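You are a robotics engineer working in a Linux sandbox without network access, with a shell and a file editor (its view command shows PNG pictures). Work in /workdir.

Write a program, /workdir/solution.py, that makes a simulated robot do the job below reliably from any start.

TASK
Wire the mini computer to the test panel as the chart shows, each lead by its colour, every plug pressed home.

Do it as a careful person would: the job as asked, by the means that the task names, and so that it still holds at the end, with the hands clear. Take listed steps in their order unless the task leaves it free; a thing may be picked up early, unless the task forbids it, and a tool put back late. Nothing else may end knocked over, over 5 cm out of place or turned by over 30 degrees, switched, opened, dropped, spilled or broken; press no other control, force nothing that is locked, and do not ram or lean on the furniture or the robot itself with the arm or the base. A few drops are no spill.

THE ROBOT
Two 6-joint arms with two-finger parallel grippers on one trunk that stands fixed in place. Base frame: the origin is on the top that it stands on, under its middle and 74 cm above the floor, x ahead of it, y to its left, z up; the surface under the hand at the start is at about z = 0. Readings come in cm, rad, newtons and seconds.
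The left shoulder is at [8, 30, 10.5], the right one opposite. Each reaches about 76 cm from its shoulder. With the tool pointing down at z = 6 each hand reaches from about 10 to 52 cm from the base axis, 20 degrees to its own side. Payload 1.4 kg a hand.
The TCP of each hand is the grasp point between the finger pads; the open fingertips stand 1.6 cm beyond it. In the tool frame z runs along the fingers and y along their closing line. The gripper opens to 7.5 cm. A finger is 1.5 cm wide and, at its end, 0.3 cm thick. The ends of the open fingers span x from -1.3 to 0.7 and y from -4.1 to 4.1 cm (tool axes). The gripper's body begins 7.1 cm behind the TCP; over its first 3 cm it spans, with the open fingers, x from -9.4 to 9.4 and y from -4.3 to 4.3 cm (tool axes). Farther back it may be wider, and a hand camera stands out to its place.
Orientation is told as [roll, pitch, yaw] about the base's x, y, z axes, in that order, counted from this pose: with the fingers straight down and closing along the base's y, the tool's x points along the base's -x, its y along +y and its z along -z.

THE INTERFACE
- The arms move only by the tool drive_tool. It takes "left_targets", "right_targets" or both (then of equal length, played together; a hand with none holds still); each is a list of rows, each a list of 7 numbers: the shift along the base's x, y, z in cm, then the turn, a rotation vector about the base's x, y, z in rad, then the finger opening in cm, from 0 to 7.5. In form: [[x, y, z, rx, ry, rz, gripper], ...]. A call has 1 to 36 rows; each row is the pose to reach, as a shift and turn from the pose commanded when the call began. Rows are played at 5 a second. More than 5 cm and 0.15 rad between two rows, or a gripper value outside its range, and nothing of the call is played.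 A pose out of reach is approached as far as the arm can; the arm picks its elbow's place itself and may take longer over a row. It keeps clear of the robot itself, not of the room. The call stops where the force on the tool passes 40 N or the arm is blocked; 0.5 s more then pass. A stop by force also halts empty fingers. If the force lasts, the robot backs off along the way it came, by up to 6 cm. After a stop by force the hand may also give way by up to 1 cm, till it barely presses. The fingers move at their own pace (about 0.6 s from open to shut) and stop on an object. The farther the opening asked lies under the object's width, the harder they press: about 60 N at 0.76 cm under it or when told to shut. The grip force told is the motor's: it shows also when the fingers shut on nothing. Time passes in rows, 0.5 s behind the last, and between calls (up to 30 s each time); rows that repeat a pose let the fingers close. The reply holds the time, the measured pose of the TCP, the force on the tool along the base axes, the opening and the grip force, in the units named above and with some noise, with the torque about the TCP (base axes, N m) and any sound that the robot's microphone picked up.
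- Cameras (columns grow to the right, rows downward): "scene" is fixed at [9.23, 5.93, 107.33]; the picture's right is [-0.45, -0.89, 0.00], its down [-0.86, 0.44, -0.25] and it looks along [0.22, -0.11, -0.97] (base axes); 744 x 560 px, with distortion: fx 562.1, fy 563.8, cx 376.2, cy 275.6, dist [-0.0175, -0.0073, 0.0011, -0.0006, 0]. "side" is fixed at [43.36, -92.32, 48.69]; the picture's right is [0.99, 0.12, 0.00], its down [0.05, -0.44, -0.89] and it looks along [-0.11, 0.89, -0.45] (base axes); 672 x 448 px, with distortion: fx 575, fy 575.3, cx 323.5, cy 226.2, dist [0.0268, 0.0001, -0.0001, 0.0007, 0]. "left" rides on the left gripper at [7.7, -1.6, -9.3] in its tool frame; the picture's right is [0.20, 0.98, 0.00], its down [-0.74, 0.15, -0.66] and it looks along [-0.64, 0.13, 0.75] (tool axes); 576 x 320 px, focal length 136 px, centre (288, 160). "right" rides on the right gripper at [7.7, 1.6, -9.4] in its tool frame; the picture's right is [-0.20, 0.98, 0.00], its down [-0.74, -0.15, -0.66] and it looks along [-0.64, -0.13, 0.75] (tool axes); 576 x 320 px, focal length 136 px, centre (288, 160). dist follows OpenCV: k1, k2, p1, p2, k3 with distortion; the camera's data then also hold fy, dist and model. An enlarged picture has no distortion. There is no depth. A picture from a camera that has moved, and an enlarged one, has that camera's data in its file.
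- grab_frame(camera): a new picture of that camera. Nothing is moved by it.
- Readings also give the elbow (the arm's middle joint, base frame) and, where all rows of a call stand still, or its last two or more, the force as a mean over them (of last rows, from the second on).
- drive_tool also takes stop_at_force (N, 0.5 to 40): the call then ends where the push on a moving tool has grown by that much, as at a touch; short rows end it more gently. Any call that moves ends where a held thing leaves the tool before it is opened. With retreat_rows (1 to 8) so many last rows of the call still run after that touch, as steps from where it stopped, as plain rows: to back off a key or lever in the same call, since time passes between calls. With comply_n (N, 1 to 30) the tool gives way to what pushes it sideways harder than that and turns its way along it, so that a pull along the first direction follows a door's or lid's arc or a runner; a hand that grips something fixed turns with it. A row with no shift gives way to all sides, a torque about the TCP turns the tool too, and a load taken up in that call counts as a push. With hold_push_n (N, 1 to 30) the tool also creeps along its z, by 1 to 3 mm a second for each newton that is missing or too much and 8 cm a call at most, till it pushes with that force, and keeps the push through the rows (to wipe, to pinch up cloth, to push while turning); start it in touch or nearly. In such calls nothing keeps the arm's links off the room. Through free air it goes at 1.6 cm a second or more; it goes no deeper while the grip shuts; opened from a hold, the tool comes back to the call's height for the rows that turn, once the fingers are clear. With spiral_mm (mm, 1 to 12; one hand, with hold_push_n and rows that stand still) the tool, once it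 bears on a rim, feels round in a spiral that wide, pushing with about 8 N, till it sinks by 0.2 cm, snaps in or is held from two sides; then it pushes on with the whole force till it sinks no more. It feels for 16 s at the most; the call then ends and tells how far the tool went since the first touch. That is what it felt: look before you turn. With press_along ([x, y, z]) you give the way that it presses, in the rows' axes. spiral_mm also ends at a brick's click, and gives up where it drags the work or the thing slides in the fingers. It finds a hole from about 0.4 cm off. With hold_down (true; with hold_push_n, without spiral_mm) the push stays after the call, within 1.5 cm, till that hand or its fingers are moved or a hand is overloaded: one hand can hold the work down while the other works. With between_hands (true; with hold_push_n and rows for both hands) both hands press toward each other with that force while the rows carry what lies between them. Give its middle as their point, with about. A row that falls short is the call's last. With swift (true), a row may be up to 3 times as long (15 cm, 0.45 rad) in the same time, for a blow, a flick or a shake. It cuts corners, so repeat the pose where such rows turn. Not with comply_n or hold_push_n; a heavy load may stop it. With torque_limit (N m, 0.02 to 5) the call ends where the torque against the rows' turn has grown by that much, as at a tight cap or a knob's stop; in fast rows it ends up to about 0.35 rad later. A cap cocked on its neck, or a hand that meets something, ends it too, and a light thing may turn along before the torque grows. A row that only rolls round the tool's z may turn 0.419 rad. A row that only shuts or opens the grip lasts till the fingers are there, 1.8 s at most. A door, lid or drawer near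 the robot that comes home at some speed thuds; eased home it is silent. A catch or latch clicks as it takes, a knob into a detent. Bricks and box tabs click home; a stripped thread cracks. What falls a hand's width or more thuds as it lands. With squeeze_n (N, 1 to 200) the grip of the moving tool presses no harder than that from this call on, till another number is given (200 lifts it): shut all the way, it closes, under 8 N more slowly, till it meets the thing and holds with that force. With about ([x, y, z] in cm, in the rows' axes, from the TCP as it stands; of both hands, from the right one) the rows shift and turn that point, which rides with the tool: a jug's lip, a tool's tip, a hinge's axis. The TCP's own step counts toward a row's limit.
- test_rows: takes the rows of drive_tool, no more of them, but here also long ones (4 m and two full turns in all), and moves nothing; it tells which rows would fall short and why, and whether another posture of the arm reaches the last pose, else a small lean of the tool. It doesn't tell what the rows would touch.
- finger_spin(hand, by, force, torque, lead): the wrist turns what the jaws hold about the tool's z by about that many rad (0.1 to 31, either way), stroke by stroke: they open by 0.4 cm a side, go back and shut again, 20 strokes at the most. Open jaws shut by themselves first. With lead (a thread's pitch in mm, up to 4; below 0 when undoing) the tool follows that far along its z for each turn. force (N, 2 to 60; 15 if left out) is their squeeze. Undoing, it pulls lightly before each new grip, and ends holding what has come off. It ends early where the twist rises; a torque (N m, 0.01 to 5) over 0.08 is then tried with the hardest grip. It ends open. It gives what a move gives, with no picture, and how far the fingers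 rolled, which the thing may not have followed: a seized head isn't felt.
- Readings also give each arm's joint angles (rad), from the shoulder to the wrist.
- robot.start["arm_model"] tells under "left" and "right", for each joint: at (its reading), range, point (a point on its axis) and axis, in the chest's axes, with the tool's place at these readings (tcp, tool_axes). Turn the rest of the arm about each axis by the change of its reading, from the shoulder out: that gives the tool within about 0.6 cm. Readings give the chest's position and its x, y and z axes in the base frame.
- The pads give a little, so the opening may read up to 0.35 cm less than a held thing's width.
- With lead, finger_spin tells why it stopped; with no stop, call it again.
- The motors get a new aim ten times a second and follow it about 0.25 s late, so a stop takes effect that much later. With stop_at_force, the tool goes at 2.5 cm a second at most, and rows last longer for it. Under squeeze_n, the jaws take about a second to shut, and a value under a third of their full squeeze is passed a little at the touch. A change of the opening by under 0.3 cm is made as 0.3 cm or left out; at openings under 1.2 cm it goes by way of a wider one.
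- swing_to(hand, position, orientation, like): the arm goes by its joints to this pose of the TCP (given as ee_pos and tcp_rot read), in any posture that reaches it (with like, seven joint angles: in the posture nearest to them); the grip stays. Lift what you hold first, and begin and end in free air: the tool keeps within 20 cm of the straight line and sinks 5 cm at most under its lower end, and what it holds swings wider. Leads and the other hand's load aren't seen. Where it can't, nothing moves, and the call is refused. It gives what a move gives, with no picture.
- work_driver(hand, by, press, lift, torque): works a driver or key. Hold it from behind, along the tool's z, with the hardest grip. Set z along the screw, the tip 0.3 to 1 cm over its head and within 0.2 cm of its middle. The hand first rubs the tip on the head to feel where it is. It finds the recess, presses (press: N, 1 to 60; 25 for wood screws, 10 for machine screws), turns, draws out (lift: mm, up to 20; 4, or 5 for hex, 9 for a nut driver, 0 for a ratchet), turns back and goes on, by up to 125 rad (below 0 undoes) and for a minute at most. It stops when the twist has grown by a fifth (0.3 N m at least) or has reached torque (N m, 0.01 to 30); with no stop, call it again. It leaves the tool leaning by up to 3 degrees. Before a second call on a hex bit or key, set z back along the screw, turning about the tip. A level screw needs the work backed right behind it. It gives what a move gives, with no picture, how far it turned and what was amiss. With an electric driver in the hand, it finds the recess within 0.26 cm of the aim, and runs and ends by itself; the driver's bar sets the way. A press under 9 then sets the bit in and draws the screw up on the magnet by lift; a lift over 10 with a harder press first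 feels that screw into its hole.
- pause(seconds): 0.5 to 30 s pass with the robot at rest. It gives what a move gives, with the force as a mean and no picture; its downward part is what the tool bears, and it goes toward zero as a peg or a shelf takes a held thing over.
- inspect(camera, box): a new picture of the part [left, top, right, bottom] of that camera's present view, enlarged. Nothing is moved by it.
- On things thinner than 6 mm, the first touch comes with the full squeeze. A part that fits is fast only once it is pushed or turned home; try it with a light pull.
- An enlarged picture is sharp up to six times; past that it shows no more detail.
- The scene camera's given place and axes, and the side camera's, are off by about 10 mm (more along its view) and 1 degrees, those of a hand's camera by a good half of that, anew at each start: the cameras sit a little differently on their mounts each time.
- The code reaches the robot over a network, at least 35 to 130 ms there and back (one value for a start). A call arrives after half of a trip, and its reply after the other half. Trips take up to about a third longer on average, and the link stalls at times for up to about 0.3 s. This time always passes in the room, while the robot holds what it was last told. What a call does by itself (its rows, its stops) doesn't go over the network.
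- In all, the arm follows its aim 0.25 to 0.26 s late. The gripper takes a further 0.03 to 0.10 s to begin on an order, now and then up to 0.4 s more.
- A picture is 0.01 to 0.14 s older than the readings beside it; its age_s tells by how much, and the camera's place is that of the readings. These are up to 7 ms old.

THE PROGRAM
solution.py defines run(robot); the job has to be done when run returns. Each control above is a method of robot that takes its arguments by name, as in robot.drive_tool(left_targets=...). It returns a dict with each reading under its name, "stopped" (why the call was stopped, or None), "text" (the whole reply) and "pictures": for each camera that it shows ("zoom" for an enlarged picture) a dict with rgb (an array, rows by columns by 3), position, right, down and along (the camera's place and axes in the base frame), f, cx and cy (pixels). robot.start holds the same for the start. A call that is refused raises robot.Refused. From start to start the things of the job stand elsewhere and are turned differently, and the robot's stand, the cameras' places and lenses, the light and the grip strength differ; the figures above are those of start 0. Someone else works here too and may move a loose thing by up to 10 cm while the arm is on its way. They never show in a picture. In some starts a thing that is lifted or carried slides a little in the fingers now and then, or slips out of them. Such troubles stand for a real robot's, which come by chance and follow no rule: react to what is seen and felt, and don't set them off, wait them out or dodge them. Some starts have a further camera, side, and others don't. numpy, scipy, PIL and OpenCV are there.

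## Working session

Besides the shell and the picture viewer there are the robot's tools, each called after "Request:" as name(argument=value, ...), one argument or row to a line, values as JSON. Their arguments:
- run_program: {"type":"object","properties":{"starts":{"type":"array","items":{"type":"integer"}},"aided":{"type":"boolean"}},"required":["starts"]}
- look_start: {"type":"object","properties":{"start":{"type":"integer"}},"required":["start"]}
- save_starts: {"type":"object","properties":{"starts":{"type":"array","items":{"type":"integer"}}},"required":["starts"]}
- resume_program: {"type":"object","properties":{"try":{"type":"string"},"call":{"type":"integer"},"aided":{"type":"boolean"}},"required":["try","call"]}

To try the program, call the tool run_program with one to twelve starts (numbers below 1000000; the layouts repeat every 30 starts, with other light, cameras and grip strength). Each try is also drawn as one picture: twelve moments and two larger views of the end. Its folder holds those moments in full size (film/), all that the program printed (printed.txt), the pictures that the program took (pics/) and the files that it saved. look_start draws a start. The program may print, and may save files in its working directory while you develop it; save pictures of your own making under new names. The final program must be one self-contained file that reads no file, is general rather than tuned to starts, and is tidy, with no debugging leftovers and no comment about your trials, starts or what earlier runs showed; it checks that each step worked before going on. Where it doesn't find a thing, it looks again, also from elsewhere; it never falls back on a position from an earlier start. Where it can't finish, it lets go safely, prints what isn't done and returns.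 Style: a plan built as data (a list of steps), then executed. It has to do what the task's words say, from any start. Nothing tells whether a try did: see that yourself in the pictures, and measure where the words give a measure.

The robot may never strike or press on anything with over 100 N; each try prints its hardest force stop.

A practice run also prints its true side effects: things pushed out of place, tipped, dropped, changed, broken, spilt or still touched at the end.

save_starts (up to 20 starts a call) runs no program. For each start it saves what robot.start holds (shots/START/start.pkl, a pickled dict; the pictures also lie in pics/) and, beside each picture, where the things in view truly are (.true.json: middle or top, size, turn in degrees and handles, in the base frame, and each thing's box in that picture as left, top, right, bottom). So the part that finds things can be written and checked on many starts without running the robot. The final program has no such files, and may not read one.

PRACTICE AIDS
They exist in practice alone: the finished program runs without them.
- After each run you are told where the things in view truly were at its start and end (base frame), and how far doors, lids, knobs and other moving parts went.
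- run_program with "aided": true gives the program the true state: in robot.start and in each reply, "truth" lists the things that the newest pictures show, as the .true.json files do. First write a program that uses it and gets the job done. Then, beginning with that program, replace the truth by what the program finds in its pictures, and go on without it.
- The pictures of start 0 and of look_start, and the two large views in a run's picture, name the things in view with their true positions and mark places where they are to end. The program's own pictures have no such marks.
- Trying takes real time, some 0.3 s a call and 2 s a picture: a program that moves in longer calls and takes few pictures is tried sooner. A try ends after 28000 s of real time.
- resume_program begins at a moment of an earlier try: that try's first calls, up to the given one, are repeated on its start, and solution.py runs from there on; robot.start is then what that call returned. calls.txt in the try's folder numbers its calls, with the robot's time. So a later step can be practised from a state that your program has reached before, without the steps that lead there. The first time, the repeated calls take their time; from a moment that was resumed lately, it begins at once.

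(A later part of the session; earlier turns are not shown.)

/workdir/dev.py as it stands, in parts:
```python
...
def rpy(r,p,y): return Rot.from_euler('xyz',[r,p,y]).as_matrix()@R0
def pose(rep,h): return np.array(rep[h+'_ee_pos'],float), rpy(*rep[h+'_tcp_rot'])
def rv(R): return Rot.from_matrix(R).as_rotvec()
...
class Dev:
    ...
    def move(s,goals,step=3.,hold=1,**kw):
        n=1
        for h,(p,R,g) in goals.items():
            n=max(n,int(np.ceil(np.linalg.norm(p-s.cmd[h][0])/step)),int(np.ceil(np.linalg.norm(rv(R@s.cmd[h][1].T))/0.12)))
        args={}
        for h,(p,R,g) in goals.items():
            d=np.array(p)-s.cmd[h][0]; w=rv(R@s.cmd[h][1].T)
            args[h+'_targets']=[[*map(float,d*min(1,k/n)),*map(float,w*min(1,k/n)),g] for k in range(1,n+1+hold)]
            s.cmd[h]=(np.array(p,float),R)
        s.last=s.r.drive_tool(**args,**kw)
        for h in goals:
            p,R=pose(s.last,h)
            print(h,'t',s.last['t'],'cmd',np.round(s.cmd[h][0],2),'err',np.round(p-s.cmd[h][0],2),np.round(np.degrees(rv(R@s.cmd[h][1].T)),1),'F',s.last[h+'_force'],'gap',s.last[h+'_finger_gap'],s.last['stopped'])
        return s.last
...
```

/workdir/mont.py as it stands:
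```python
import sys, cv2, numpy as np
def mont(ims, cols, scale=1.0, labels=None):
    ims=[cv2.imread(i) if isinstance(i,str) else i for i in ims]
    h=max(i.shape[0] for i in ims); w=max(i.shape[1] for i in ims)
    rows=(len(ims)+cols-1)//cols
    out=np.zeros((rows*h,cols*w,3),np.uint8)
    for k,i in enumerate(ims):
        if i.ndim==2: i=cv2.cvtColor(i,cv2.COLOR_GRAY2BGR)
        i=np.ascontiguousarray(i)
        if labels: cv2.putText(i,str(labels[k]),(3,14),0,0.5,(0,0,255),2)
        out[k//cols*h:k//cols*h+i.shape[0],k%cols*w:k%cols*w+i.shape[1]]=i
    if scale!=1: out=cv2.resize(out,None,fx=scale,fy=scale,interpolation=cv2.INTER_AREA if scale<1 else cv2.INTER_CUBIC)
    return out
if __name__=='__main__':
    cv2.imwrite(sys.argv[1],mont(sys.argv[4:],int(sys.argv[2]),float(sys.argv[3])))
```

Request:
run_program(
  starts=[0],
  aided=true,
)

```text
start 0: the program ran to its end; ended at 5 s after 14 calls; force stops 0; side effects: none; picture: runs/003_start0/film.png
truly, at the start (base frame, cm): black test lead middle [31.4, -11.6, 0.3]; black lead plug middle [27.5, 20.1, 0.6], turned 0.0 degrees; black lead plug middle [35.6, -43.4, 0.6], turned -173.0 degrees; green test lead middle [29.7, -3.6, 0.3]; green lead plug middle [33.8, 28.4, 0.6], turned -5.0 degrees; green lead plug middle [26.5, -35.6, 0.6], turned 174.0 degrees; red test lead middle [16.7, -7.5, 0.2]; red lead plug middle [14.5, 24.8, 0.5], turned 4.0 degrees; red lead plug middle [19.0, -39.9, 0.5], turned -176.0 degrees; white test lead middle [33.6, -1.3, 0.3]; white lead plug middle [29.3, 30.7, 0.5], turned 3.0 degrees; white lead plug middle [37.9, -33.3, 0.5], turned -172.0 degrees; yellow test lead middle [22.2, -9.9, 0.3]; yellow lead plug middle [21.7, 22.6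, 0.6], turned 1.0 degrees; yellow lead plug middle [22.7, -42.4, 0.6], turned -179.0 degrees; spacer middle [20.8, -52.3, 1.7], turned -90.0 degrees
truly, at the end (base frame, cm): black test lead middle [31.4, -11.6, 0.3]; black lead plug middle [27.5, 20.1, 0.6], turned 0.0 degrees; black lead plug middle [35.6, -43.4, 0.6], turned -173.0 degrees; green test lead middle [29.7, -3.6, 0.3]; green lead plug middle [33.8, 28.4, 0.6], turned -5.0 degrees; green lead plug middle [26.5, -35.6, 0.6], turned 174.0 degrees; red test lead middle [16.7, -7.5, 0.2]; red lead plug middle [14.5, 24.8, 0.5], turned 4.0 degrees; red lead plug middle [19.0, -39.9, 0.5], turned -176.0 degrees; white test lead middle [33.6, -1.3, 0.3]; white lead plug middle [29.3, 30.7, 0.5], turned 3.0 degrees; white lead plug middle [37.9, -33.3, 0.5], turned -172.0 degrees; yellow test lead middle [22.2, -9.9, 0.3]; yellow lead plug middle [21.7, 22.6, 0.6], turned 1.0 degrees; yellow lead plug middle [22.7, -42.4, 0.6], turned -179.0 degrees; wiring chart middle [61.3, -7.8, 17.9], turned -90.0 degrees
ures'] []
left t 4.5 cmd [40. 20.  5.] err [-1.63  0.61  1.33] [0.8 2.9 0.3] F [-3.6, 0.0, 6.8] gap 7.51 None
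right t 4.5 cmd [ 40. -24.   5.] err [-1.83 -0.53  1.4 ] [0.1 3.4 0.7] F [-3.8, -3.2, 11.8] gap 7.47 None
2.67 times; it has an f, cx and cy of its own ['stopped', 'text', '2.67 times; it has an f, cx and cy of its own', 'truth', 'pictures'] {'position': array([28.51, 18.81, 13.32]), 'right': array([-0.2003,  0.9791, -0.0362]), 'down': array([0.5528, 0.1436, 0.8208]), 'along': array([ 0.8089,  0.1444, -0.57  ]), 'f': 361.7, 'cx': 288.0, 'cy': 213.3, 'age_s': 0.028, 'rgb': (320, 576, 3)}
{'position': array([28.51, 18.81, 13.32]), 'right': array([-0.2005,  0.979 , -0.0361]), 'down': array([0.5527, 0.1436, 0.8209]), 'along': array([ 0.8089,  0.1446, -0.5699]), 'f': 723.5, 'cx': 288.0, 'cy': 266.7, 'age_s': 0.055, 'rgb': (320, 576, 3)}
{'position': array([28.51, 18.81, 13.32]), 'right': array([-0.2007,  0.979 , -0.0361]), 'down': array([0.5527, 0.1436, 0.8209]), 'along': array([ 0.8089,  0.1448, -0.5698]), 'f': 135.6, 'cx': 288.0, 'cy': 160.0, 'age_s': 0.048, 'rgb': (320, 576, 3)}
{'position': array([28.51, 18.81, 13.32]), 'right': array([-0.2008,  0.979 , -0.036 ]), 'down': array([0.5526, 0.1436, 0.821 ]), 'along': array([ 0.8089,  0.1449, -0.5698]), 'f': 289.4, 'cx': 614.4, 'cy': 341.3, 'age_s': 0.041, 'rgb': (320, 576, 3)}
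2.67 times; it has an f, cx and cy of its own ['stopped', 'text', '2.67 times; it has an f, cx and cy of its own', 'truth', 'pictures'] {'position': array([ 28.44, -23.01,  13.6 ]), 'right': array([0.1869, 0.9811, 0.0501]), 'down': array([ 0.5634, -0.1488,  0.8127]), 'along': array([ 0.8047, -0.1237, -0.5805]), 'f': 361.7, 'cx': 288.0, 'cy': 213.3, 'age_s': 0.036, 'rgb': (320, 576, 3)}
{'position': array([ 28.44, -23.01,  13.6 ]), 'right': array([0.1869, 0.9811, 0.0501]), 'down': array([ 0.5634, -0.1488,  0.8127]), 'along': array([ 0.8047, -0.1237, -0.5805]), 'f': 723.5, 'cx': 288.0, 'cy': 266.7, 'age_s': 0.029, 'rgb': (320, 576, 3)}
{'position': array([ 28.44, -23.01,  13.6 ]), 'right': array([0.1869, 0.9811, 0.0501]), 'down': array([ 0.5634, -0.1488,  0.8127]), 'along': array([ 0.8047, -0.1238, -0.5805]), 'f': 135.6, 'cx': 288.0, 'cy': 160.0, 'age_s': 0.046, 'rgb': (320, 576, 3)}
{'position': array([ 28.44, -23.01,  13.6 ]), 'right': array([0.1869, 0.9811, 0.0501]), 'down': array([ 0.5634, -0.1488,  0.8127]), 'along': array([ 0.8047, -0.1238, -0.5805]), 'f': 289.4, 'cx': 614.4, 'cy': 341.3, 'age_s': 0.039, 'rgb': (320, 576, 3)}
```

```bash
cd /workdir; ls runs/003_start0 runs/003_start0/pics; head -30 runs/003_start0/printed.txt | cut -c1-300; cat runs/003_start0/calls.txt | cut -c1-200; python3 mont.py v/a.png 3 1 $(ls runs/003_start0/pics/*.png | grep -v 000_)
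```

```text
runs/003_start0:
calls.txt
film
film.png
log.pkl
pics
printed.txt
solution.py

runs/003_start0/pics:
000_left.json
000_left.png
000_right.json
000_right.png
000_scene.json
000_scene.png
000_side.json
000_side.png
002_left.json
002_left.png
003_right.json
003_right.png
005_left.json
005_left.png
006_zoom.json
006_zoom.png
007_zoom.json
007_zoom.png
008_zoom.json
008_zoom.png
009_zoom.json
009_zoom.png
010_right.json
010_right.png
011_zoom.json
011_zoom.png
012_zoom.json
012_zoom.png
013_zoom.json
013_zoom.png
014_zoom.json
014_zoom.png
/workdir/runs/003_start0
left t 2.6 cmd [30. 25. 14.] err [ 0.48 -0.02 -0.09] [-0.7 -0.1 -0.2] F [2.8, 0.9, 2.0] gap 7.51 None
right t 2.6 cmd [ 30. -28.  14.] err [-0.22 -0.1  -0.14] [ 0.1 -0.3  0.8] F [-3.9, -1.0, -1.9] gap 7.51 None
t: 2.6
left_ee_pos: [30.48, 24.98, 13.91]
left_tcp_rot: [-0.012, -0.002, -0.003]
left_force: [2.8, 0.9, 2.0]
left_torque: [-0.07, -0.01, -0.01]
left_finger_gap: 7.51
left_gripper_force: 0.0
left_joint angles: [0.166, 0.079, 0.0, 1.689, 1.372, 1.559, 0.162]
left_elbow: [10.0, 29.29, 36.79]
right_ee_pos: [29.78, -28.1, 13.86]
right_tcp_rot: [0.002, -0.005, 0.014]
right_force: [-3.9, -1.0, -1.9]
right_torque: [0.01, -0.02, 0.05]
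right_finger_gap: 7.51
right_gripper_force: 0.0
right_joint angles: [0.068, 0.035, 0.0, 1.737, 1.365, 1.569, 0.054]
right_elbow: [8.9, -29.81, 36.91]
left joints allow a turn about the tool's z of: [2.269, -1.92]
right joints allow a turn about the tool's z of: [2.094, -2.269]
chest position: [0.01, 0.01, 10.51]
chest axes: [[1.0, 0.0, 0.0], [0.0, 1.0, 0.0], [0.0, 0.0, 1.0]]
['stopped', 'text', 't', 'left_ee_pos', 'left_tcp_rot', 'left_force', 'left_torque', 'left_finger_gap', 'left_gripper_force', 'left_joint angles', 'left_elbow', 'right_ee_pos', 'right_tcp_rot', 'right_force', 'right_torque', 'right_finger_gap', 'right_gripper_force', 'right_joint angles', 'right_elb
left t 4.5 cmd [40. 20.  5.] err [-1.63  0.61  1.33] [0.8 2.9 0.3] F [-3.6, 0.0, 6.8] gap 7.51 None
right t 4.5 cmd [ 40. -24.   5.] err [-1.83 -0.53  1.4 ] [0.1 3.4 0.7] F [-3.8, -3.2, 11.8] gap 7.47 None
2.67 times; it has an f, cx and cy of its own ['stopped', 'text', '2.67 times; it has an f, cx and cy of its own', 'truth', 'pictures'] {'position': array([28.51, 18.81, 13.32]), 'right': array([-0.2003,  0.9791, -0.0362]), 'down': array([0.5528, 0.1436, 0.8208]), 'along': array([ 0.8089,  0.1444, -
{'position': array([28.51, 18.81, 13.32]), 'right': array([-0.2005,  0.979 , -0.0361]), 'down': array([0.5527, 0.1436, 0.8209]), 'along': array([ 0.8089,  0.1446, -0.5699]), 'f': 723.5, 'cx': 288.0, 'cy': 266.7, 'age_s': 0.055, 'rgb': (320, 576, 3)}
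{'position': array([28.51, 18.81, 13.32]), 'right': array([-0.2007,  0.979 , -0.0361]), 'down': array([0.5527, 0.1436, 0.8209]), 'along': array([ 0.8089,  0.1448, -0.5698]), 'f': 135.6, 'cx': 288.0, 'cy': 160.0, 'age_s': 0.048, 'rgb': (320, 576, 3)}
1 2.6 s drive_tool
2 2.6 s grab_frame
3 2.7 s grab_frame
4 4.5 s drive_tool
5 4.5 s grab_frame
6 4.6 s inspect
7 4.7 s inspect
8 4.7 s inspect
9 4.8 s inspect
10 4.8 s grab_frame
11 4.9 s inspect
12 4.9 s inspect
13 5.0 s inspect
14 5.0 s inspect
```

View /workdir/v/a.png

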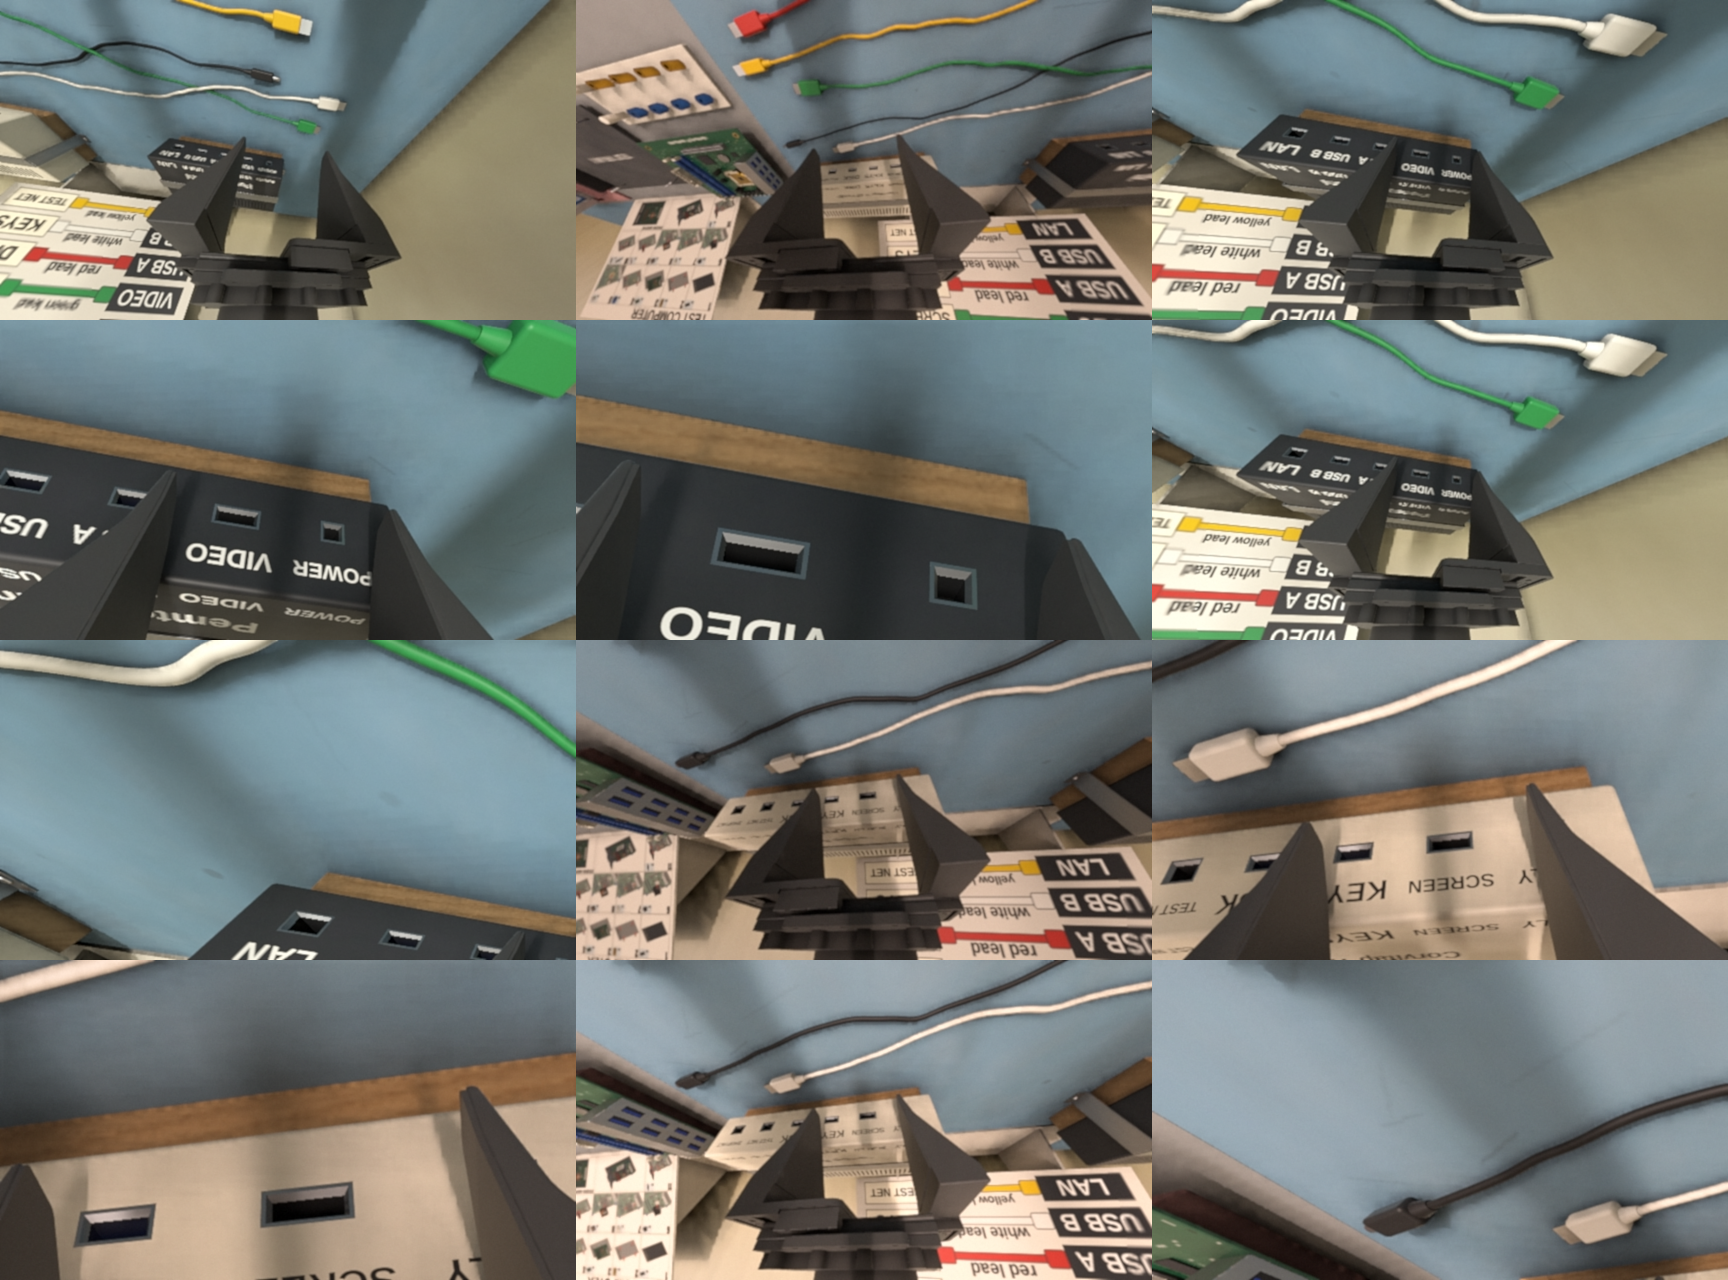

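```bash
cd /workdir; cat >> dev.py <<'E'
IDX=[0,1,3,4,5,6]
def skew(a): return np.array([[0,-a[2],a[1]],[a[2],0,-a[0]],[-a[1],a[0],0]])
class Kin:
    def __init__(s,start,h):
        m=start['arm_model'][h]; c=np.array(start['chest position'])
        s.at=np.array(m['at'])[IDX]; s.lim=np.array(m['range'])[IDX]; s.pt=np.array(m['point'])[IDX]+c
        s.ax=np.array(m['axis'])[IDX]; s.ax/=np.linalg.norm(s.ax,axis=1)[:,None]; s.tcp=np.array(m['tcp'])+c
        u,_,v=np.linalg.svd(np.array(m['tool_axes']).T); s.R=u@v
        s.K=[skew(a) for a in s.ax]
    def fk(s,q,jac=False):
        R=np.eye(3); t=np.zeros(3); P=[];Ax=[]
        for i in range(6):
            P.append(R@s.pt[i]+t); Ax.append(R@s.ax[i])
            a=q[i]-s.at[i]; K=s.K[i]; Ri=np.eye(3)+np.sin(a)*K+(1-np.cos(a))*K@K
            t=t+R@(s.pt[i]-Ri@s.pt[i]); R=R@Ri
        p=R@s.tcp+t
        if not jac: return p,R@s.R
        Ax=np.array(Ax); return p,R@s.R,np.vstack([np.cross(Ax,p-np.array(P)).T,Ax.T])
    def ik(s,p,R,q,lim=True):
        q=np.array(q,float); W=np.array([1,1,1,20,20,20.])
        for i in range(60):
            pp,RR,J=s.fk(q,True); e=np.r_[p-pp,rv(R@RR.T)]*W
            if np.linalg.norm(e)<1e-4: break
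            J=J*W[:,None]; d=np.linalg.solve(J.T@J+0.05*np.eye(6),J.T@e); d*=min(1,0.4/np.abs(d).max())
            q=q+d
            if lim: q=np.clip(q,s.lim[:,0],s.lim[:,1])
        return q,np.linalg.norm(e)
def joints(rep,h): return np.array(rep[h+'_joint angles'])[IDX]
E
cat > solution.py <<'E'
import sys,os; sys.path.insert(0,'/workdir')
import numpy as np
from dev import *
np.set_printoptions(precision=1,suppress=True,linewidth=200)
def run(robot):
    d=Dev(robot); A=np.array
    K={h:Kin(robot.start,h) for h in('left','right')}
    def rep(tag):
        for h in K:
            q=joints(d.last,h); p,R=pose(d.last,h); qm,_=K[h].ik(p,R,q); qc,e=K[h].ik(*d.cmd[h],q)
            print('  ',tag,h[0],'t',d.last['t'],'q-q0',(qm-q0[h])*1000,'err',(qm-qc)*1000,'fkdiff %.2f'%np.linalg.norm(K[h].fk(q)[0]-p),d.last[h+'_force'])
    def jm(dqs):
        args={}
        for h in K:
            rows=[]
            for dq in dqs:
                p,R=K[h].fk(q0[h]+dq); rows.append([*map(float,p-d.cmd[h][0]),*map(float,rv(R@d.cmd[h][1].T)),7.5])
            d.cmd[h]=(p,R); args[h+'_targets']=rows
        d.last=robot.drive_tool(**args)
    d.move({'left':(A([37,20,7.]),rpy(0,-0.3,0),7.5),'right':(A([37,-24,7.]),rpy(0,-0.3,0),7.5)})
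    q0={h:K[h].ik(*d.cmd[h],joints(d.last,h))[0] for h in K}
    rep('arr')
    for i in range(3):
        d.last=robot.pause(seconds=1); rep('pause')
    o=np.ones(6)*A([1,1,-1,1,1,1])
    for v in [0.01,0.02,0.03,0.04,0.05,0.06,0.062,0.064,0.066,0.05,0.04,0.03,0.02,0.01,0,-0.01,-0.02,-0.03]:
        jm([o*v]); rep('%.3f'%v)
    for amp in (0.05,0.04):
        jm([o*amp*(1-k/16)*(-1)**(k//2) for k in range(17)]); rep('dither')
    d.last=robot.pause(seconds=2); rep('pause')
    print(robot.test_rows(left_targets=[[-25,5,-5,0,0,1.5,7.5]])['text'])
E
```

```text
(no output)
```

Request:
run_program(
  starts=[0],
)

```text
start 0: the program ran to its end; ended at 32 s after 26 calls; force stops 0; side effects: none; picture: runs/004_start0/film.png
truly, at the start (base frame, cm): black test lead middle [31.4, -11.6, 0.3]; black lead plug middle [27.5, 20.1, 0.6], turned 0.0 degrees; black lead plug middle [35.6, -43.4, 0.6], turned -173.0 degrees; green test lead middle [29.7, -3.6, 0.3]; green lead plug middle [33.8, 28.4, 0.6], turned -5.0 degrees; green lead plug middle [26.5, -35.6, 0.6], turned 174.0 degrees; red test lead middle [16.7, -7.5, 0.2]; red lead plug middle [14.5, 24.8, 0.5], turned 4.0 degrees; red lead plug middle [19.0, -39.9, 0.5], turned -176.0 degrees; white test lead middle [33.6, -1.3, 0.3]; white lead plug middle [29.3, 30.7, 0.5], turned 3.0 degrees; white lead plug middle [37.9, -33.3, 0.5], turned -172.0 degrees; yellow test lead middle [22.2, -9.9, 0.3]; yellow lead plug middle [21.7, 22.6, 0.6], turned 1.0 degrees; yellow lead plug middle [22.7, -42.4, 0.6], turned -179.0 degrees; spacer middle [20.8, -52.3, 1.7], turned -90.0 degrees
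truly, at the end (base frame, cm): black test lead middle [31.4, -11.6, 0.3]; black lead plug middle [27.5, 20.1, 0.6], turned 0.0 degrees; black lead plug middle [35.6, -43.4, 0.6], turned -173.0 degrees; green test lead middle [29.7, -3.6, 0.3]; green lead plug middle [33.8, 28.4, 0.6], turned -5.0 degrees; green lead plug middle [26.5, -35.6, 0.6], turned 174.0 degrees; red test lead middle [16.7, -7.5, 0.2]; red lead plug middle [14.5, 24.8, 0.5], turned 4.0 degrees; red lead plug middle [19.0, -39.9, 0.5], turned -176.0 degrees; white test lead middle [33.6, -1.3, 0.3]; white lead plug middle [29.3, 30.7, 0.5], turned 3.0 degrees; white lead plug middle [37.9, -33.3, 0.5], turned -172.0 degrees; yellow test lead middle [22.2, -9.9, 0.3]; yellow lead plug middle [21.7, 22.6, 0.6], turned 1.0 degrees; yellow lead plug middle [22.7, -42.4, 0.6], turned -179.0 degrees; wiring chart middle [61.3, -7.8, 17.9], turned -90.0 degrees
4.1  16.7  10.6  12.5] fkdiff 0.02 [1.9, 2.2, 1.7]
   0.020 l t 17.7 q-q0 [ 32.2  42.3 -38.3  39.   38.1  30.3] err [ 12.2  22.3 -18.3  19.   18.1  10.3] fkdiff 0.04 [3.4, -2.4, 1.5]
   0.020 r t 17.7 q-q0 [ 24.6  42.5 -31.9  34.3  31.9  31.1] err [  4.6  22.5 -11.9  14.3  11.9  11.1] fkdiff 0.03 [3.7, 1.4, 1.3]
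   0.010 l t 18.4 q-q0 [ 17.8  32.4 -25.9  28.5  22.3  16.5] err [  7.8  22.4 -15.9  18.5  12.3   6.5] fkdiff 0.02 [2.9, -1.4, 0.1]
   0.010 r t 18.4 q-q0 [ 19.7  30.2 -23.9  24.6  24.9  23.6] err [  9.7  20.2 -13.9  14.6  14.9  13.6] fkdiff 0.04 [4.5, 2.5, 0.4]
   0.000 l t 19.2 q-q0 [  8.7  17.4 -15.2  17.   13.4  14. ] err [  8.7  17.4 -15.2  17.   13.4  14. ] fkdiff 0.04 [2.9, -1.7, 0.5]
   0.000 r t 19.2 q-q0 [  8.3  25.3 -17.6  16.   11.2  13.1] err [  8.3  25.3 -17.6  16.   11.2  13.1] fkdiff 0.03 [4.2, 1.8, 0.2]
   -0.010 l t 20.0 q-q0 [ -1.7  12.6 -10.6   9.7   3.6  -2.5] err [  8.3  22.6 -20.6  19.7  13.6   7.5] fkdiff 0.07 [3.0, -1.7, 1.6]
   -0.010 r t 20.0 q-q0 [-1.4 11.9 -6.6  7.6  3.1  2.3] err [  8.6  21.9 -16.6  17.6  13.1  12.3] fkdiff 0.04 [2.6, 1.1, 1.8]
   -0.020 l t 20.7 q-q0 [-9.4  3.7 -1.4  1.9 -3.6 -6.7] err [ 10.6  23.7 -21.4  21.9  16.4  13.3] fkdiff 0.03 [3.1, -2.2, 0.4]
   -0.020 r t 20.7 q-q0 [-10.    1.1   5.4  -3.9  -2.3  -5.6] err [ 10.   21.1 -14.6  16.1  17.7  14.4] fkdiff 0.04 [3.4, 2.1, 0.3]
   -0.030 l t 21.5 q-q0 [-23.4 -15.2  17.8 -13.8 -16.5 -23.4] err [  6.6  14.8 -12.2  16.2  13.5   6.6] fkdiff 0.05 [2.8, -1.1, 0.4]
   -0.030 r t 21.5 q-q0 [-22.3  -5.3  13.9 -15.9 -18.8 -18.8] err [  7.7  24.7 -16.1  14.1  11.2  11.2] fkdiff 0.02 [3.7, 1.5, 0.3]
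   dither l t 25.5 q-q0 [ 1.3  0.8  6.   0.6  0.3 -0.9] err [ 1.3  0.8  6.   0.6  0.3 -0.9] fkdiff 0.06 [1.1, -0.4, -1.3]
   dither r t 25.5 q-q0 [4.7 4.8 1.3 1.3 1.2 2.1] err [4.7 4.8 1.3 1.3 1.2 2.1] fkdiff 0.05 [1.0, -0.4, -1.0]
   dither l t 29.4 q-q0 [-1.5  2.1  2.4  3.4  1.8  1.2] err [-1.5  2.1  2.4  3.4  1.8  1.2] fkdiff 0.03 [0.6, -1.2, -0.4]
   dither r t 29.4 q-q0 [ 2.8  5.6 -4.5  6.2  0.9  1.2] err [ 2.8  5.6 -4.5  6.2  0.9  1.2] fkdiff 0.02 [1.1, 0.0, -0.5]
   pause l t 32.0 q-q0 [-1.6  2.5  2.   3.4  1.8  1.1] err [-1.6  2.5  2.   3.4  1.8  1.1] fkdiff 0.04 [1.4, -0.5, -0.8]
   pause r t 32.0 q-q0 [ 2.8  5.6 -4.5  6.2  0.9  1.2] err [ 2.8  5.6 -4.5  6.2  0.9  1.2] fkdiff 0.02 [0.7, -0.3, -0.1]
left hand would fall short: row 1 (row 1: the arm would meet the robot's body; short by 6.1 cm and 0.349 rad; no clear posture reaches the last pose from here)
```

```bash
cd /workdir; f=$(ls -d runs/* | tail -1); (grep ' l t' $f/printed.txt; grep ' r t' $f/printed.txt; tail -3 $f/printed.txt) | cut -c1-170 | tr -s ' '
```

```text
 arr l t 3.0 q-q0 [ -4.4 19. -17.1 21.7 -12.2 -7. ] err [ -4.4 19. -17.1 21.7 -12.2 -7. ] fkdiff 0.06 [2.8, 0.2, 1.4]
 pause l t 4.5 q-q0 [ -4.1 18.5 -16.4 19.6 -11.3 -5.8] err [ -4.1 18.5 -16.4 19.6 -11.3 -5.8] fkdiff 0.03 [2.7, 0.2, 1.3]
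 pause l t 6.1 q-q0 [ -4. 18.1 -16. 19.6 -11.2 -5.7] err [ -4. 18.1 -16. 19.6 -11.2 -5.7] fkdiff 0.06 [3.4, -0.8, 1.3]
 pause l t 7.7 q-q0 [ -3.9 17.9 -15.3 19.2 -11.2 -5.6] err [ -3.9 17.9 -15.3 19.2 -11.2 -5.6] fkdiff 0.04 [2.7, -0.4, 1.2]
 0.010 l t 8.4 q-q0 [ 2.8 20.2 -18.1 21.1 -3.2 1.9] err [ -7.2 10.2 -8.1 11.1 -13.2 -8.1] fkdiff 0.03 [1.6, 0.2, 0.7]
 0.020 l t 9.2 q-q0 [ 12.3 20.7 -17.4 20.7 5.7 4.3] err [ -7.7 0.7 2.6 0.7 -14.3 -15.7] fkdiff 0.03 [0.0, 0.5, 0.0]
 0.030 l t 10.0 q-q0 [ 23. 20.4 -16.9 19.8 16.1 13.7] err [ -7. -9.6 13.1 -10.2 -13.9 -16.3] fkdiff 0.04 [-1.9, 1.8, -0.9]
 0.040 l t 10.7 q-q0 [ 28.2 24.7 -22.6 30.7 21.5 25.4] err [-11.8 -15.3 17.4 -9.3 -18.5 -14.6] fkdiff 0.03 [-3.9, 2.3, -1.2]
 0.050 l t 11.5 q-q0 [ 41. 38.8 -33.2 39.7 34.5 38.9] err [ -9. -11.2 16.8 -10.3 -15.5 -11.1] fkdiff 0.05 [-3.1, 2.4, -0.6]
 0.060 l t 12.3 q-q0 [ 50.9 40.7 -33.5 41.8 44.2 44.2] err [ -9.1 -19.3 26.5 -18.2 -15.8 -15.8] fkdiff 0.08 [-3.4, 2.4, -0.5]
 0.062 l t 13.1 q-q0 [ 51.9 41.4 -38.4 46.5 44.6 50.1] err [-10.1 -20.6 23.6 -15.5 -17.4 -11.9] fkdiff 0.05 [-3.0, 2.1, -1.7]
 0.064 l t 13.9 q-q0 [ 52.2 41.5 -38.9 46.9 44.7 50.3] err [-11.8 -22.5 25.1 -17.1 -19.3 -13.7] fkdiff 0.04 [-3.5, 2.3, -0.6]
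 0.066 l t 14.6 q-q0 [ 59.5 50.4 -48.5 57.2 53. 51.7] err [ -6.5 -15.6 17.5 -8.8 -13. -14.3] fkdiff 0.00 [-2.7, 2.7, -2.4]
 0.050 l t 15.4 q-q0 [ 53.9 49.6 -48. 56. 51.8 52.9] err [ 3.9 -0.4 2. 6. 1.8 2.9] fkdiff 0.03 [-0.9, -1.2, -0.4]
 0.040 l t 16.1 q-q0 [ 45.5 48.3 -46.6 51.9 49.7 51.1] err [ 5.5 8.3 -6.6 11.9 9.7 11.1] fkdiff 0.03 [1.6, -1.3, 0.1]
 0.030 l t 16.9 q-q0 [ 40.3 49.1 -46.7 48.5 43.8 41.8] err [ 10.3 19.1 -16.7 18.5 13.8 11.8] fkdiff 0.03 [2.9, -2.1, 1.2]
 0.020 l t 17.7 q-q0 [ 32.2 42.3 -38.3 39. 38.1 30.3] err [ 12.2 22.3 -18.3 19. 18.1 10.3] fkdiff 0.04 [3.4, -2.4, 1.5]
 0.010 l t 18.4 q-q0 [ 17.8 32.4 -25.9 28.5 22.3 16.5] err [ 7.8 22.4 -15.9 18.5 12.3 6.5] fkdiff 0.02 [2.9, -1.4, 0.1]
 0.000 l t 19.2 q-q0 [ 8.7 17.4 -15.2 17. 13.4 14. ] err [ 8.7 17.4 -15.2 17. 13.4 14. ] fkdiff 0.04 [2.9, -1.7, 0.5]
 -0.010 l t 20.0 q-q0 [ -1.7 12.6 -10.6 9.7 3.6 -2.5] err [ 8.3 22.6 -20.6 19.7 13.6 7.5] fkdiff 0.07 [3.0, -1.7, 1.6]
 -0.020 l t 20.7 q-q0 [-9.4 3.7 -1.4 1.9 -3.6 -6.7] err [ 10.6 23.7 -21.4 21.9 16.4 13.3] fkdiff 0.03 [3.1, -2.2, 0.4]
 -0.030 l t 21.5 q-q0 [-23.4 -15.2 17.8 -13.8 -16.5 -23.4] err [ 6.6 14.8 -12.2 16.2 13.5 6.6] fkdiff 0.05 [2.8, -1.1, 0.4]
 dither l t 25.5 q-q0 [ 1.3 0.8 6. 0.6 0.3 -0.9] err [ 1.3 0.8 6. 0.6 0.3 -0.9] fkdiff 0.06 [1.1, -0.4, -1.3]
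 dither l t 29.4 q-q0 [-1.5 2.1 2.4 3.4 1.8 1.2] err [-1.5 2.1 2.4 3.4 1.8 1.2] fkdiff 0.03 [0.6, -1.2, -0.4]
 pause l t 32.0 q-q0 [-1.6 2.5 2. 3.4 1.8 1.1] err [-1.6 2.5 2. 3.4 1.8 1.1] fkdiff 0.04 [1.4, -0.5, -0.8]
 arr r t 3.0 q-q0 [ -2.5 -18.9 23.8 7.9 -14.2 -15.1] err [ -2.5 -18.9 23.8 7.9 -14.2 -15.1] fkdiff 0.06 [-3.7, -1.4, -0.8]
 pause r t 4.5 q-q0 [ -1.1 -18. 22.4 7.9 -10.3 -9. ] err [ -1.1 -18. 22.4 7.9 -10.3 -9. ] fkdiff 0.05 [-3.2, -0.5, -1.3]
 pause r t 6.1 q-q0 [ -1.3 -16.7 21.9 7.2 -10.4 -9.2] err [ -1.3 -16.7 21.9 7.2 -10.4 -9.2] fkdiff 0.05 [-3.0, -1.0, 0.3]
 pause r t 7.7 q-q0 [ -1.5 -16.1 20.8 7.6 -10.4 -9.3] err [ -1.5 -16.1 20.8 7.6 -10.4 -9.3] fkdiff 0.05 [-3.0, -1.1, -0.4]
 0.010 r t 8.4 q-q0 [ 2.4 -3.7 5.4 8.2 -1.7 1. ] err [ -7.6 -13.7 15.4 -1.8 -11.7 -9. ] fkdiff 0.03 [-3.1, -0.8, -1.5]
 0.020 r t 9.2 q-q0 [12.3 4.1 -0.8 8.3 7.1 7.7] err [ -7.7 -15.9 19.2 -11.7 -12.9 -12.3] fkdiff 0.03 [-3.8, -1.1, -1.5]
 0.030 r t 10.0 q-q0 [23.5 10.7 -8.2 15.1 16.2 18.8] err [ -6.5 -19.3 21.8 -14.9 -13.8 -11.2] fkdiff 0.05 [-3.5, -1.0, -1.4]
 0.040 r t 10.7 q-q0 [ 35.7 26.7 -22.4 26.7 29.1 31.3] err [ -4.3 -13.3 17.6 -13.3 -10.9 -8.7] fkdiff 0.04 [-3.4, 0.1, -0.7]
 0.050 r t 11.5 q-q0 [ 44.6 33.2 -30. 37.1 37.2 42.5] err [ -5.4 -16.8 20. -12.9 -12.8 -7.5] fkdiff 0.06 [-2.7, -1.0, -1.9]
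 0.060 r t 12.3 q-q0 [ 56.9 44.8 -42.5 46.8 50.7 51.1] err [ -3.1 -15.2 17.5 -13.2 -9.3 -8.9] fkdiff 0.03 [-3.4, -1.6, -1.2]
 0.062 r t 13.1 q-q0 [ 56.9 45.4 -43.4 49.9 53.6 53.3] err [ -5.1 -16.6 18.6 -12.1 -8.4 -8.7] fkdiff 0.07 [-3.1, -1.3, -1.9]
 0.064 r t 13.9 q-q0 [ 58.8 45.7 -43.7 50.3 54.3 56.2] err [ -5.2 -18.3 20.3 -13.7 -9.7 -7.8] fkdiff 0.06 [-2.6, -1.9, -1.2]
 0.066 r t 14.6 q-q0 [ 60.1 45.7 -43.8 50.4 54.7 57.4] err [ -5.9 -20.3 22.2 -15.6 -11.3 -8.6] fkdiff 0.04 [-3.2, -1.5, -1.7]
 0.050 r t 15.4 q-q0 [ 54.3 44.8 -43.9 50.9 52.3 55.6] err [ 4.3 -5.2 6.1 0.9 2.3 5.6] fkdiff 0.05 [-0.7, -0.4, -0.7]
 0.040 r t 16.1 q-q0 [ 46.8 46.2 -45.6 51. 52.2 55.1] err [ 6.8 6.2 -5.6 11. 12.2 15.1] fkdiff 0.05 [-0.4, 0.6, 0.1]
 0.030 r t 16.9 q-q0 [ 36.2 44.6 -44.1 46.7 40.6 42.5] err [ 6.2 14.6 -14.1 16.7 10.6 12.5] fkdiff 0.02 [1.9, 2.2, 1.7]
 0.020 r t 17.7 q-q0 [ 24.6 42.5 -31.9 34.3 31.9 31.1] err [ 4.6 22.5 -11.9 14.3 11.9 11.1] fkdiff 0.03 [3.7, 1.4, 1.3]
 0.010 r t 18.4 q-q0 [ 19.7 30.2 -23.9 24.6 24.9 23.6] err [ 9.7 20.2 -13.9 14.6 14.9 13.6] fkdiff 0.04 [4.5, 2.5, 0.4]
 0.000 r t 19.2 q-q0 [ 8.3 25.3 -17.6 16. 11.2 13.1] err [ 8.3 25.3 -17.6 16. 11.2 13.1] fkdiff 0.03 [4.2, 1.8, 0.2]
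 -0.010 r t 20.0 q-q0 [-1.4 11.9 -6.6 7.6 3.1 2.3] err [ 8.6 21.9 -16.6 17.6 13.1 12.3] fkdiff 0.04 [2.6, 1.1, 1.8]
 -0.020 r t 20.7 q-q0 [-10. 1.1 5.4 -3.9 -2.3 -5.6] err [ 10. 21.1 -14.6 16.1 17.7 14.4] fkdiff 0.04 [3.4, 2.1, 0.3]
 -0.030 r t 21.5 q-q0 [-22.3 -5.3 13.9 -15.9 -18.8 -18.8] err [ 7.7 24.7 -16.1 14.1 11.2 11.2] fkdiff 0.02 [3.7, 1.5, 0.3]
 dither r t 25.5 q-q0 [4.7 4.8 1.3 1.3 1.2 2.1] err [4.7 4.8 1.3 1.3 1.2 2.1] fkdiff 0.05 [1.0, -0.4, -1.0]
 dither r t 29.4 q-q0 [ 2.8 5.6 -4.5 6.2 0.9 1.2] err [ 2.8 5.6 -4.5 6.2 0.9 1.2] fkdiff 0.02 [1.1, 0.0, -0.5]
 pause r t 32.0 q-q0 [ 2.8 5.6 -4.5 6.2 0.9 1.2] err [ 2.8 5.6 -4.5 6.2 0.9 1.2] fkdiff 0.02 [0.7, -0.3, -0.1]
 pause l t 32.0 q-q0 [-1.6 2.5 2. 3.4 1.8 1.1] err [-1.6 2.5 2. 3.4 1.8 1.1] fkdiff 0.04 [1.4, -0.5, -0.8]
 pause r t 32.0 q-q0 [ 2.8 5.6 -4.5 6.2 0.9 1.2] err [ 2.8 5.6 -4.5 6.2 0.9 1.2] fkdiff 0.02 [0.7, -0.3, -0.1]
left hand would fall short: row 1 (row 1: the arm would meet the robot's body; short by 6.1 cm and 0.349 rad; no clear posture reaches the last pose from here)
```

```bash
cd /workdir; cat > solution.py <<'E'
import sys,os; sys.path.insert(0,'/workdir')
import numpy as np
from dev import *
np.set_printoptions(precision=1,suppress=True,linewidth=200)
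def run(robot):
    d=Dev(robot); A=np.array; L=[]
    K={h:Kin(robot.start,h) for h in('left','right')}
    rng=np.random.default_rng(0)
    def jm(dqs,**kw):
        args={}
        for h in K:
            rows=[]
            for dq in dqs:
                p,R=K[h].fk(q0[h]+dq); rows.append([*map(float,p-d.cmd[h][0]),*map(float,rv(R@d.cmd[h][1].T)),7.5])
            d.cmd[h]=(p,R); args[h+'_targets']=rows
        d.last=robot.drive_tool(**args,**kw)
    def rec(tag,dq):
        for h in K:
            q=joints(d.last,h); p,R=pose(d.last,h); qm,_=K[h].ik(p,R,q)
            L.append(dict(tag=tag,h=h,t=d.last['t'],q=qm,qj=q,q0=q0[h],dq=dq,J=K[h].fk(qm,True)[2],F=np.r_[d.last[h+'_force'],d.last[h+'_torque']]))
    d.move({'left':(A([36,20,8.]),rpy(0,-0.3,0),7.5),'right':(A([36,-24,8.]),rpy(0,-0.3,0),7.5)})
    q0={h:K[h].ik(*d.cmd[h],joints(d.last,h))[0] for h in K}
    for i in range(30):
        dq=rng.uniform(-0.02,0.02,6); jm([dq]*4); rec('rand',[dq])
    o=A([1,1,-1,1,1,1.])
    band=A([9,20,20,16,14,13])*1e-3
    for rep in range(3):
      for name,seq in dict(alt_a=[(3-2.5*k/24)*(-1)**k for k in range(25)]+[0],alt_b=[(2.2-1.4*k/24)*(-1)**k for k in range(25)]+[0],slow=[(1.8-1.0*k/32)*(-1)**(k//2) for k in range(32)]+[0],short=[(2.5-2*k/10)*(-1)**k for k in range(11)]+[0]).items():
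        jm([rng.uniform(-0.03,0.03,6)]*2)
        dqs=[o*band*s for s in seq]
        jm(dqs); rec(name,dqs)
    for amp in (1.0,1.3,1.6,2.0,2.5):
        for sg in (1,1,1,-1,-1,-1):
            dqs=[o*band*amp*sg,o*0]; jm(dqs); rec('pulse%.1f'%(amp*sg),dqs)
    pickle.dump(L,open('L.pkl','wb'))
E
```

```text
(no output)
```

Request:
run_program(
  starts=[1],
)

```text
start 1: the program ran to its end; ended at 150 s after 85 calls; force stops 0; side effects: none; picture: runs/005_start1/film.png
truly, at the start (base frame, cm): black test lead middle [30.9, 3.7, 0.3]; black lead plug middle [36.8, 35.3, 0.6], turned -7.0 degrees; black lead plug middle [25.9, -27.8, 0.6], turned 173.0 degrees; green test lead middle [30.7, -1.8, 0.3]; green lead plug middle [32.3, 29.7, 0.6], turned 9.0 degrees; green lead plug middle [31.7, -32.8, 0.6], turned -168.0 degrees; red test lead middle [14.3, -4.8, 0.2]; red lead plug middle [16.7, 27.6, 0.5], turned -4.0 degrees; red lead plug middle [11.9, -37.2, 0.5], turned 176.0 degrees; white test lead middle [30.9, -9.3, 0.3]; white lead plug middle [29.7, 21.8, 0.5], turned -20.0 degrees; white lead plug middle [36.7, -40.9, 0.5], turned -176.0 degrees; yellow test lead middle [21.3, -2.6, 0.3]; yellow lead plug middle [22.2, 29.9, 0.6], turned -2.0 degrees; yellow lead plug middle [20.4, -35.1, 0.6], turned 178.0 degrees; thumb nut middle [25.2, -52.3, 1.6], turned 180.0 degrees
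truly, at the end (base frame, cm): black test lead middle [30.9, 3.7, 0.3]; black lead plug middle [36.8, 35.3, 0.6], turned -7.0 degrees; black lead plug middle [25.9, -27.8, 0.6], turned 173.0 degrees; green test lead middle [30.7, -1.8, 0.3]; green lead plug middle [32.3, 29.7, 0.6], turned 9.0 degrees; green lead plug middle [31.7, -32.8, 0.6], turned -168.0 degrees; red test lead middle [14.3, -4.8, 0.2]; red lead plug middle [16.7, 27.6, 0.5], turned -4.0 degrees; red lead plug middle [11.9, -37.2, 0.5], turned 176.0 degrees; white test lead middle [30.9, -9.3, 0.3]; white lead plug middle [29.7, 21.8, 0.5], turned -20.0 degrees; white lead plug middle [36.7, -40.9, 0.5], turned -176.0 degrees; yellow test lead middle [21.3, -2.6, 0.3]; yellow lead plug middle [22.2, 29.9, 0.6], turned -2.0 degrees; yellow lead plug middle [20.4, -35.1, 0.6], turned 178.0 degrees; thumb nut middle [25.2, -52.3, 1.6], turned 180.0 degrees
left t 1.6 cmd [36. 20.  8.] err [-0.   0.  -0.4] [-0.4  1.7 -1. ] F [4.2, -0.8, 0.7] gap 7.5 None
right t 1.6 cmd [ 36. -24.   8.] err [-0.3  0.1 -0.1] [0.1 1.4 0.5] F [2.6, 0.3, 0.4] gap 7.5 None
```

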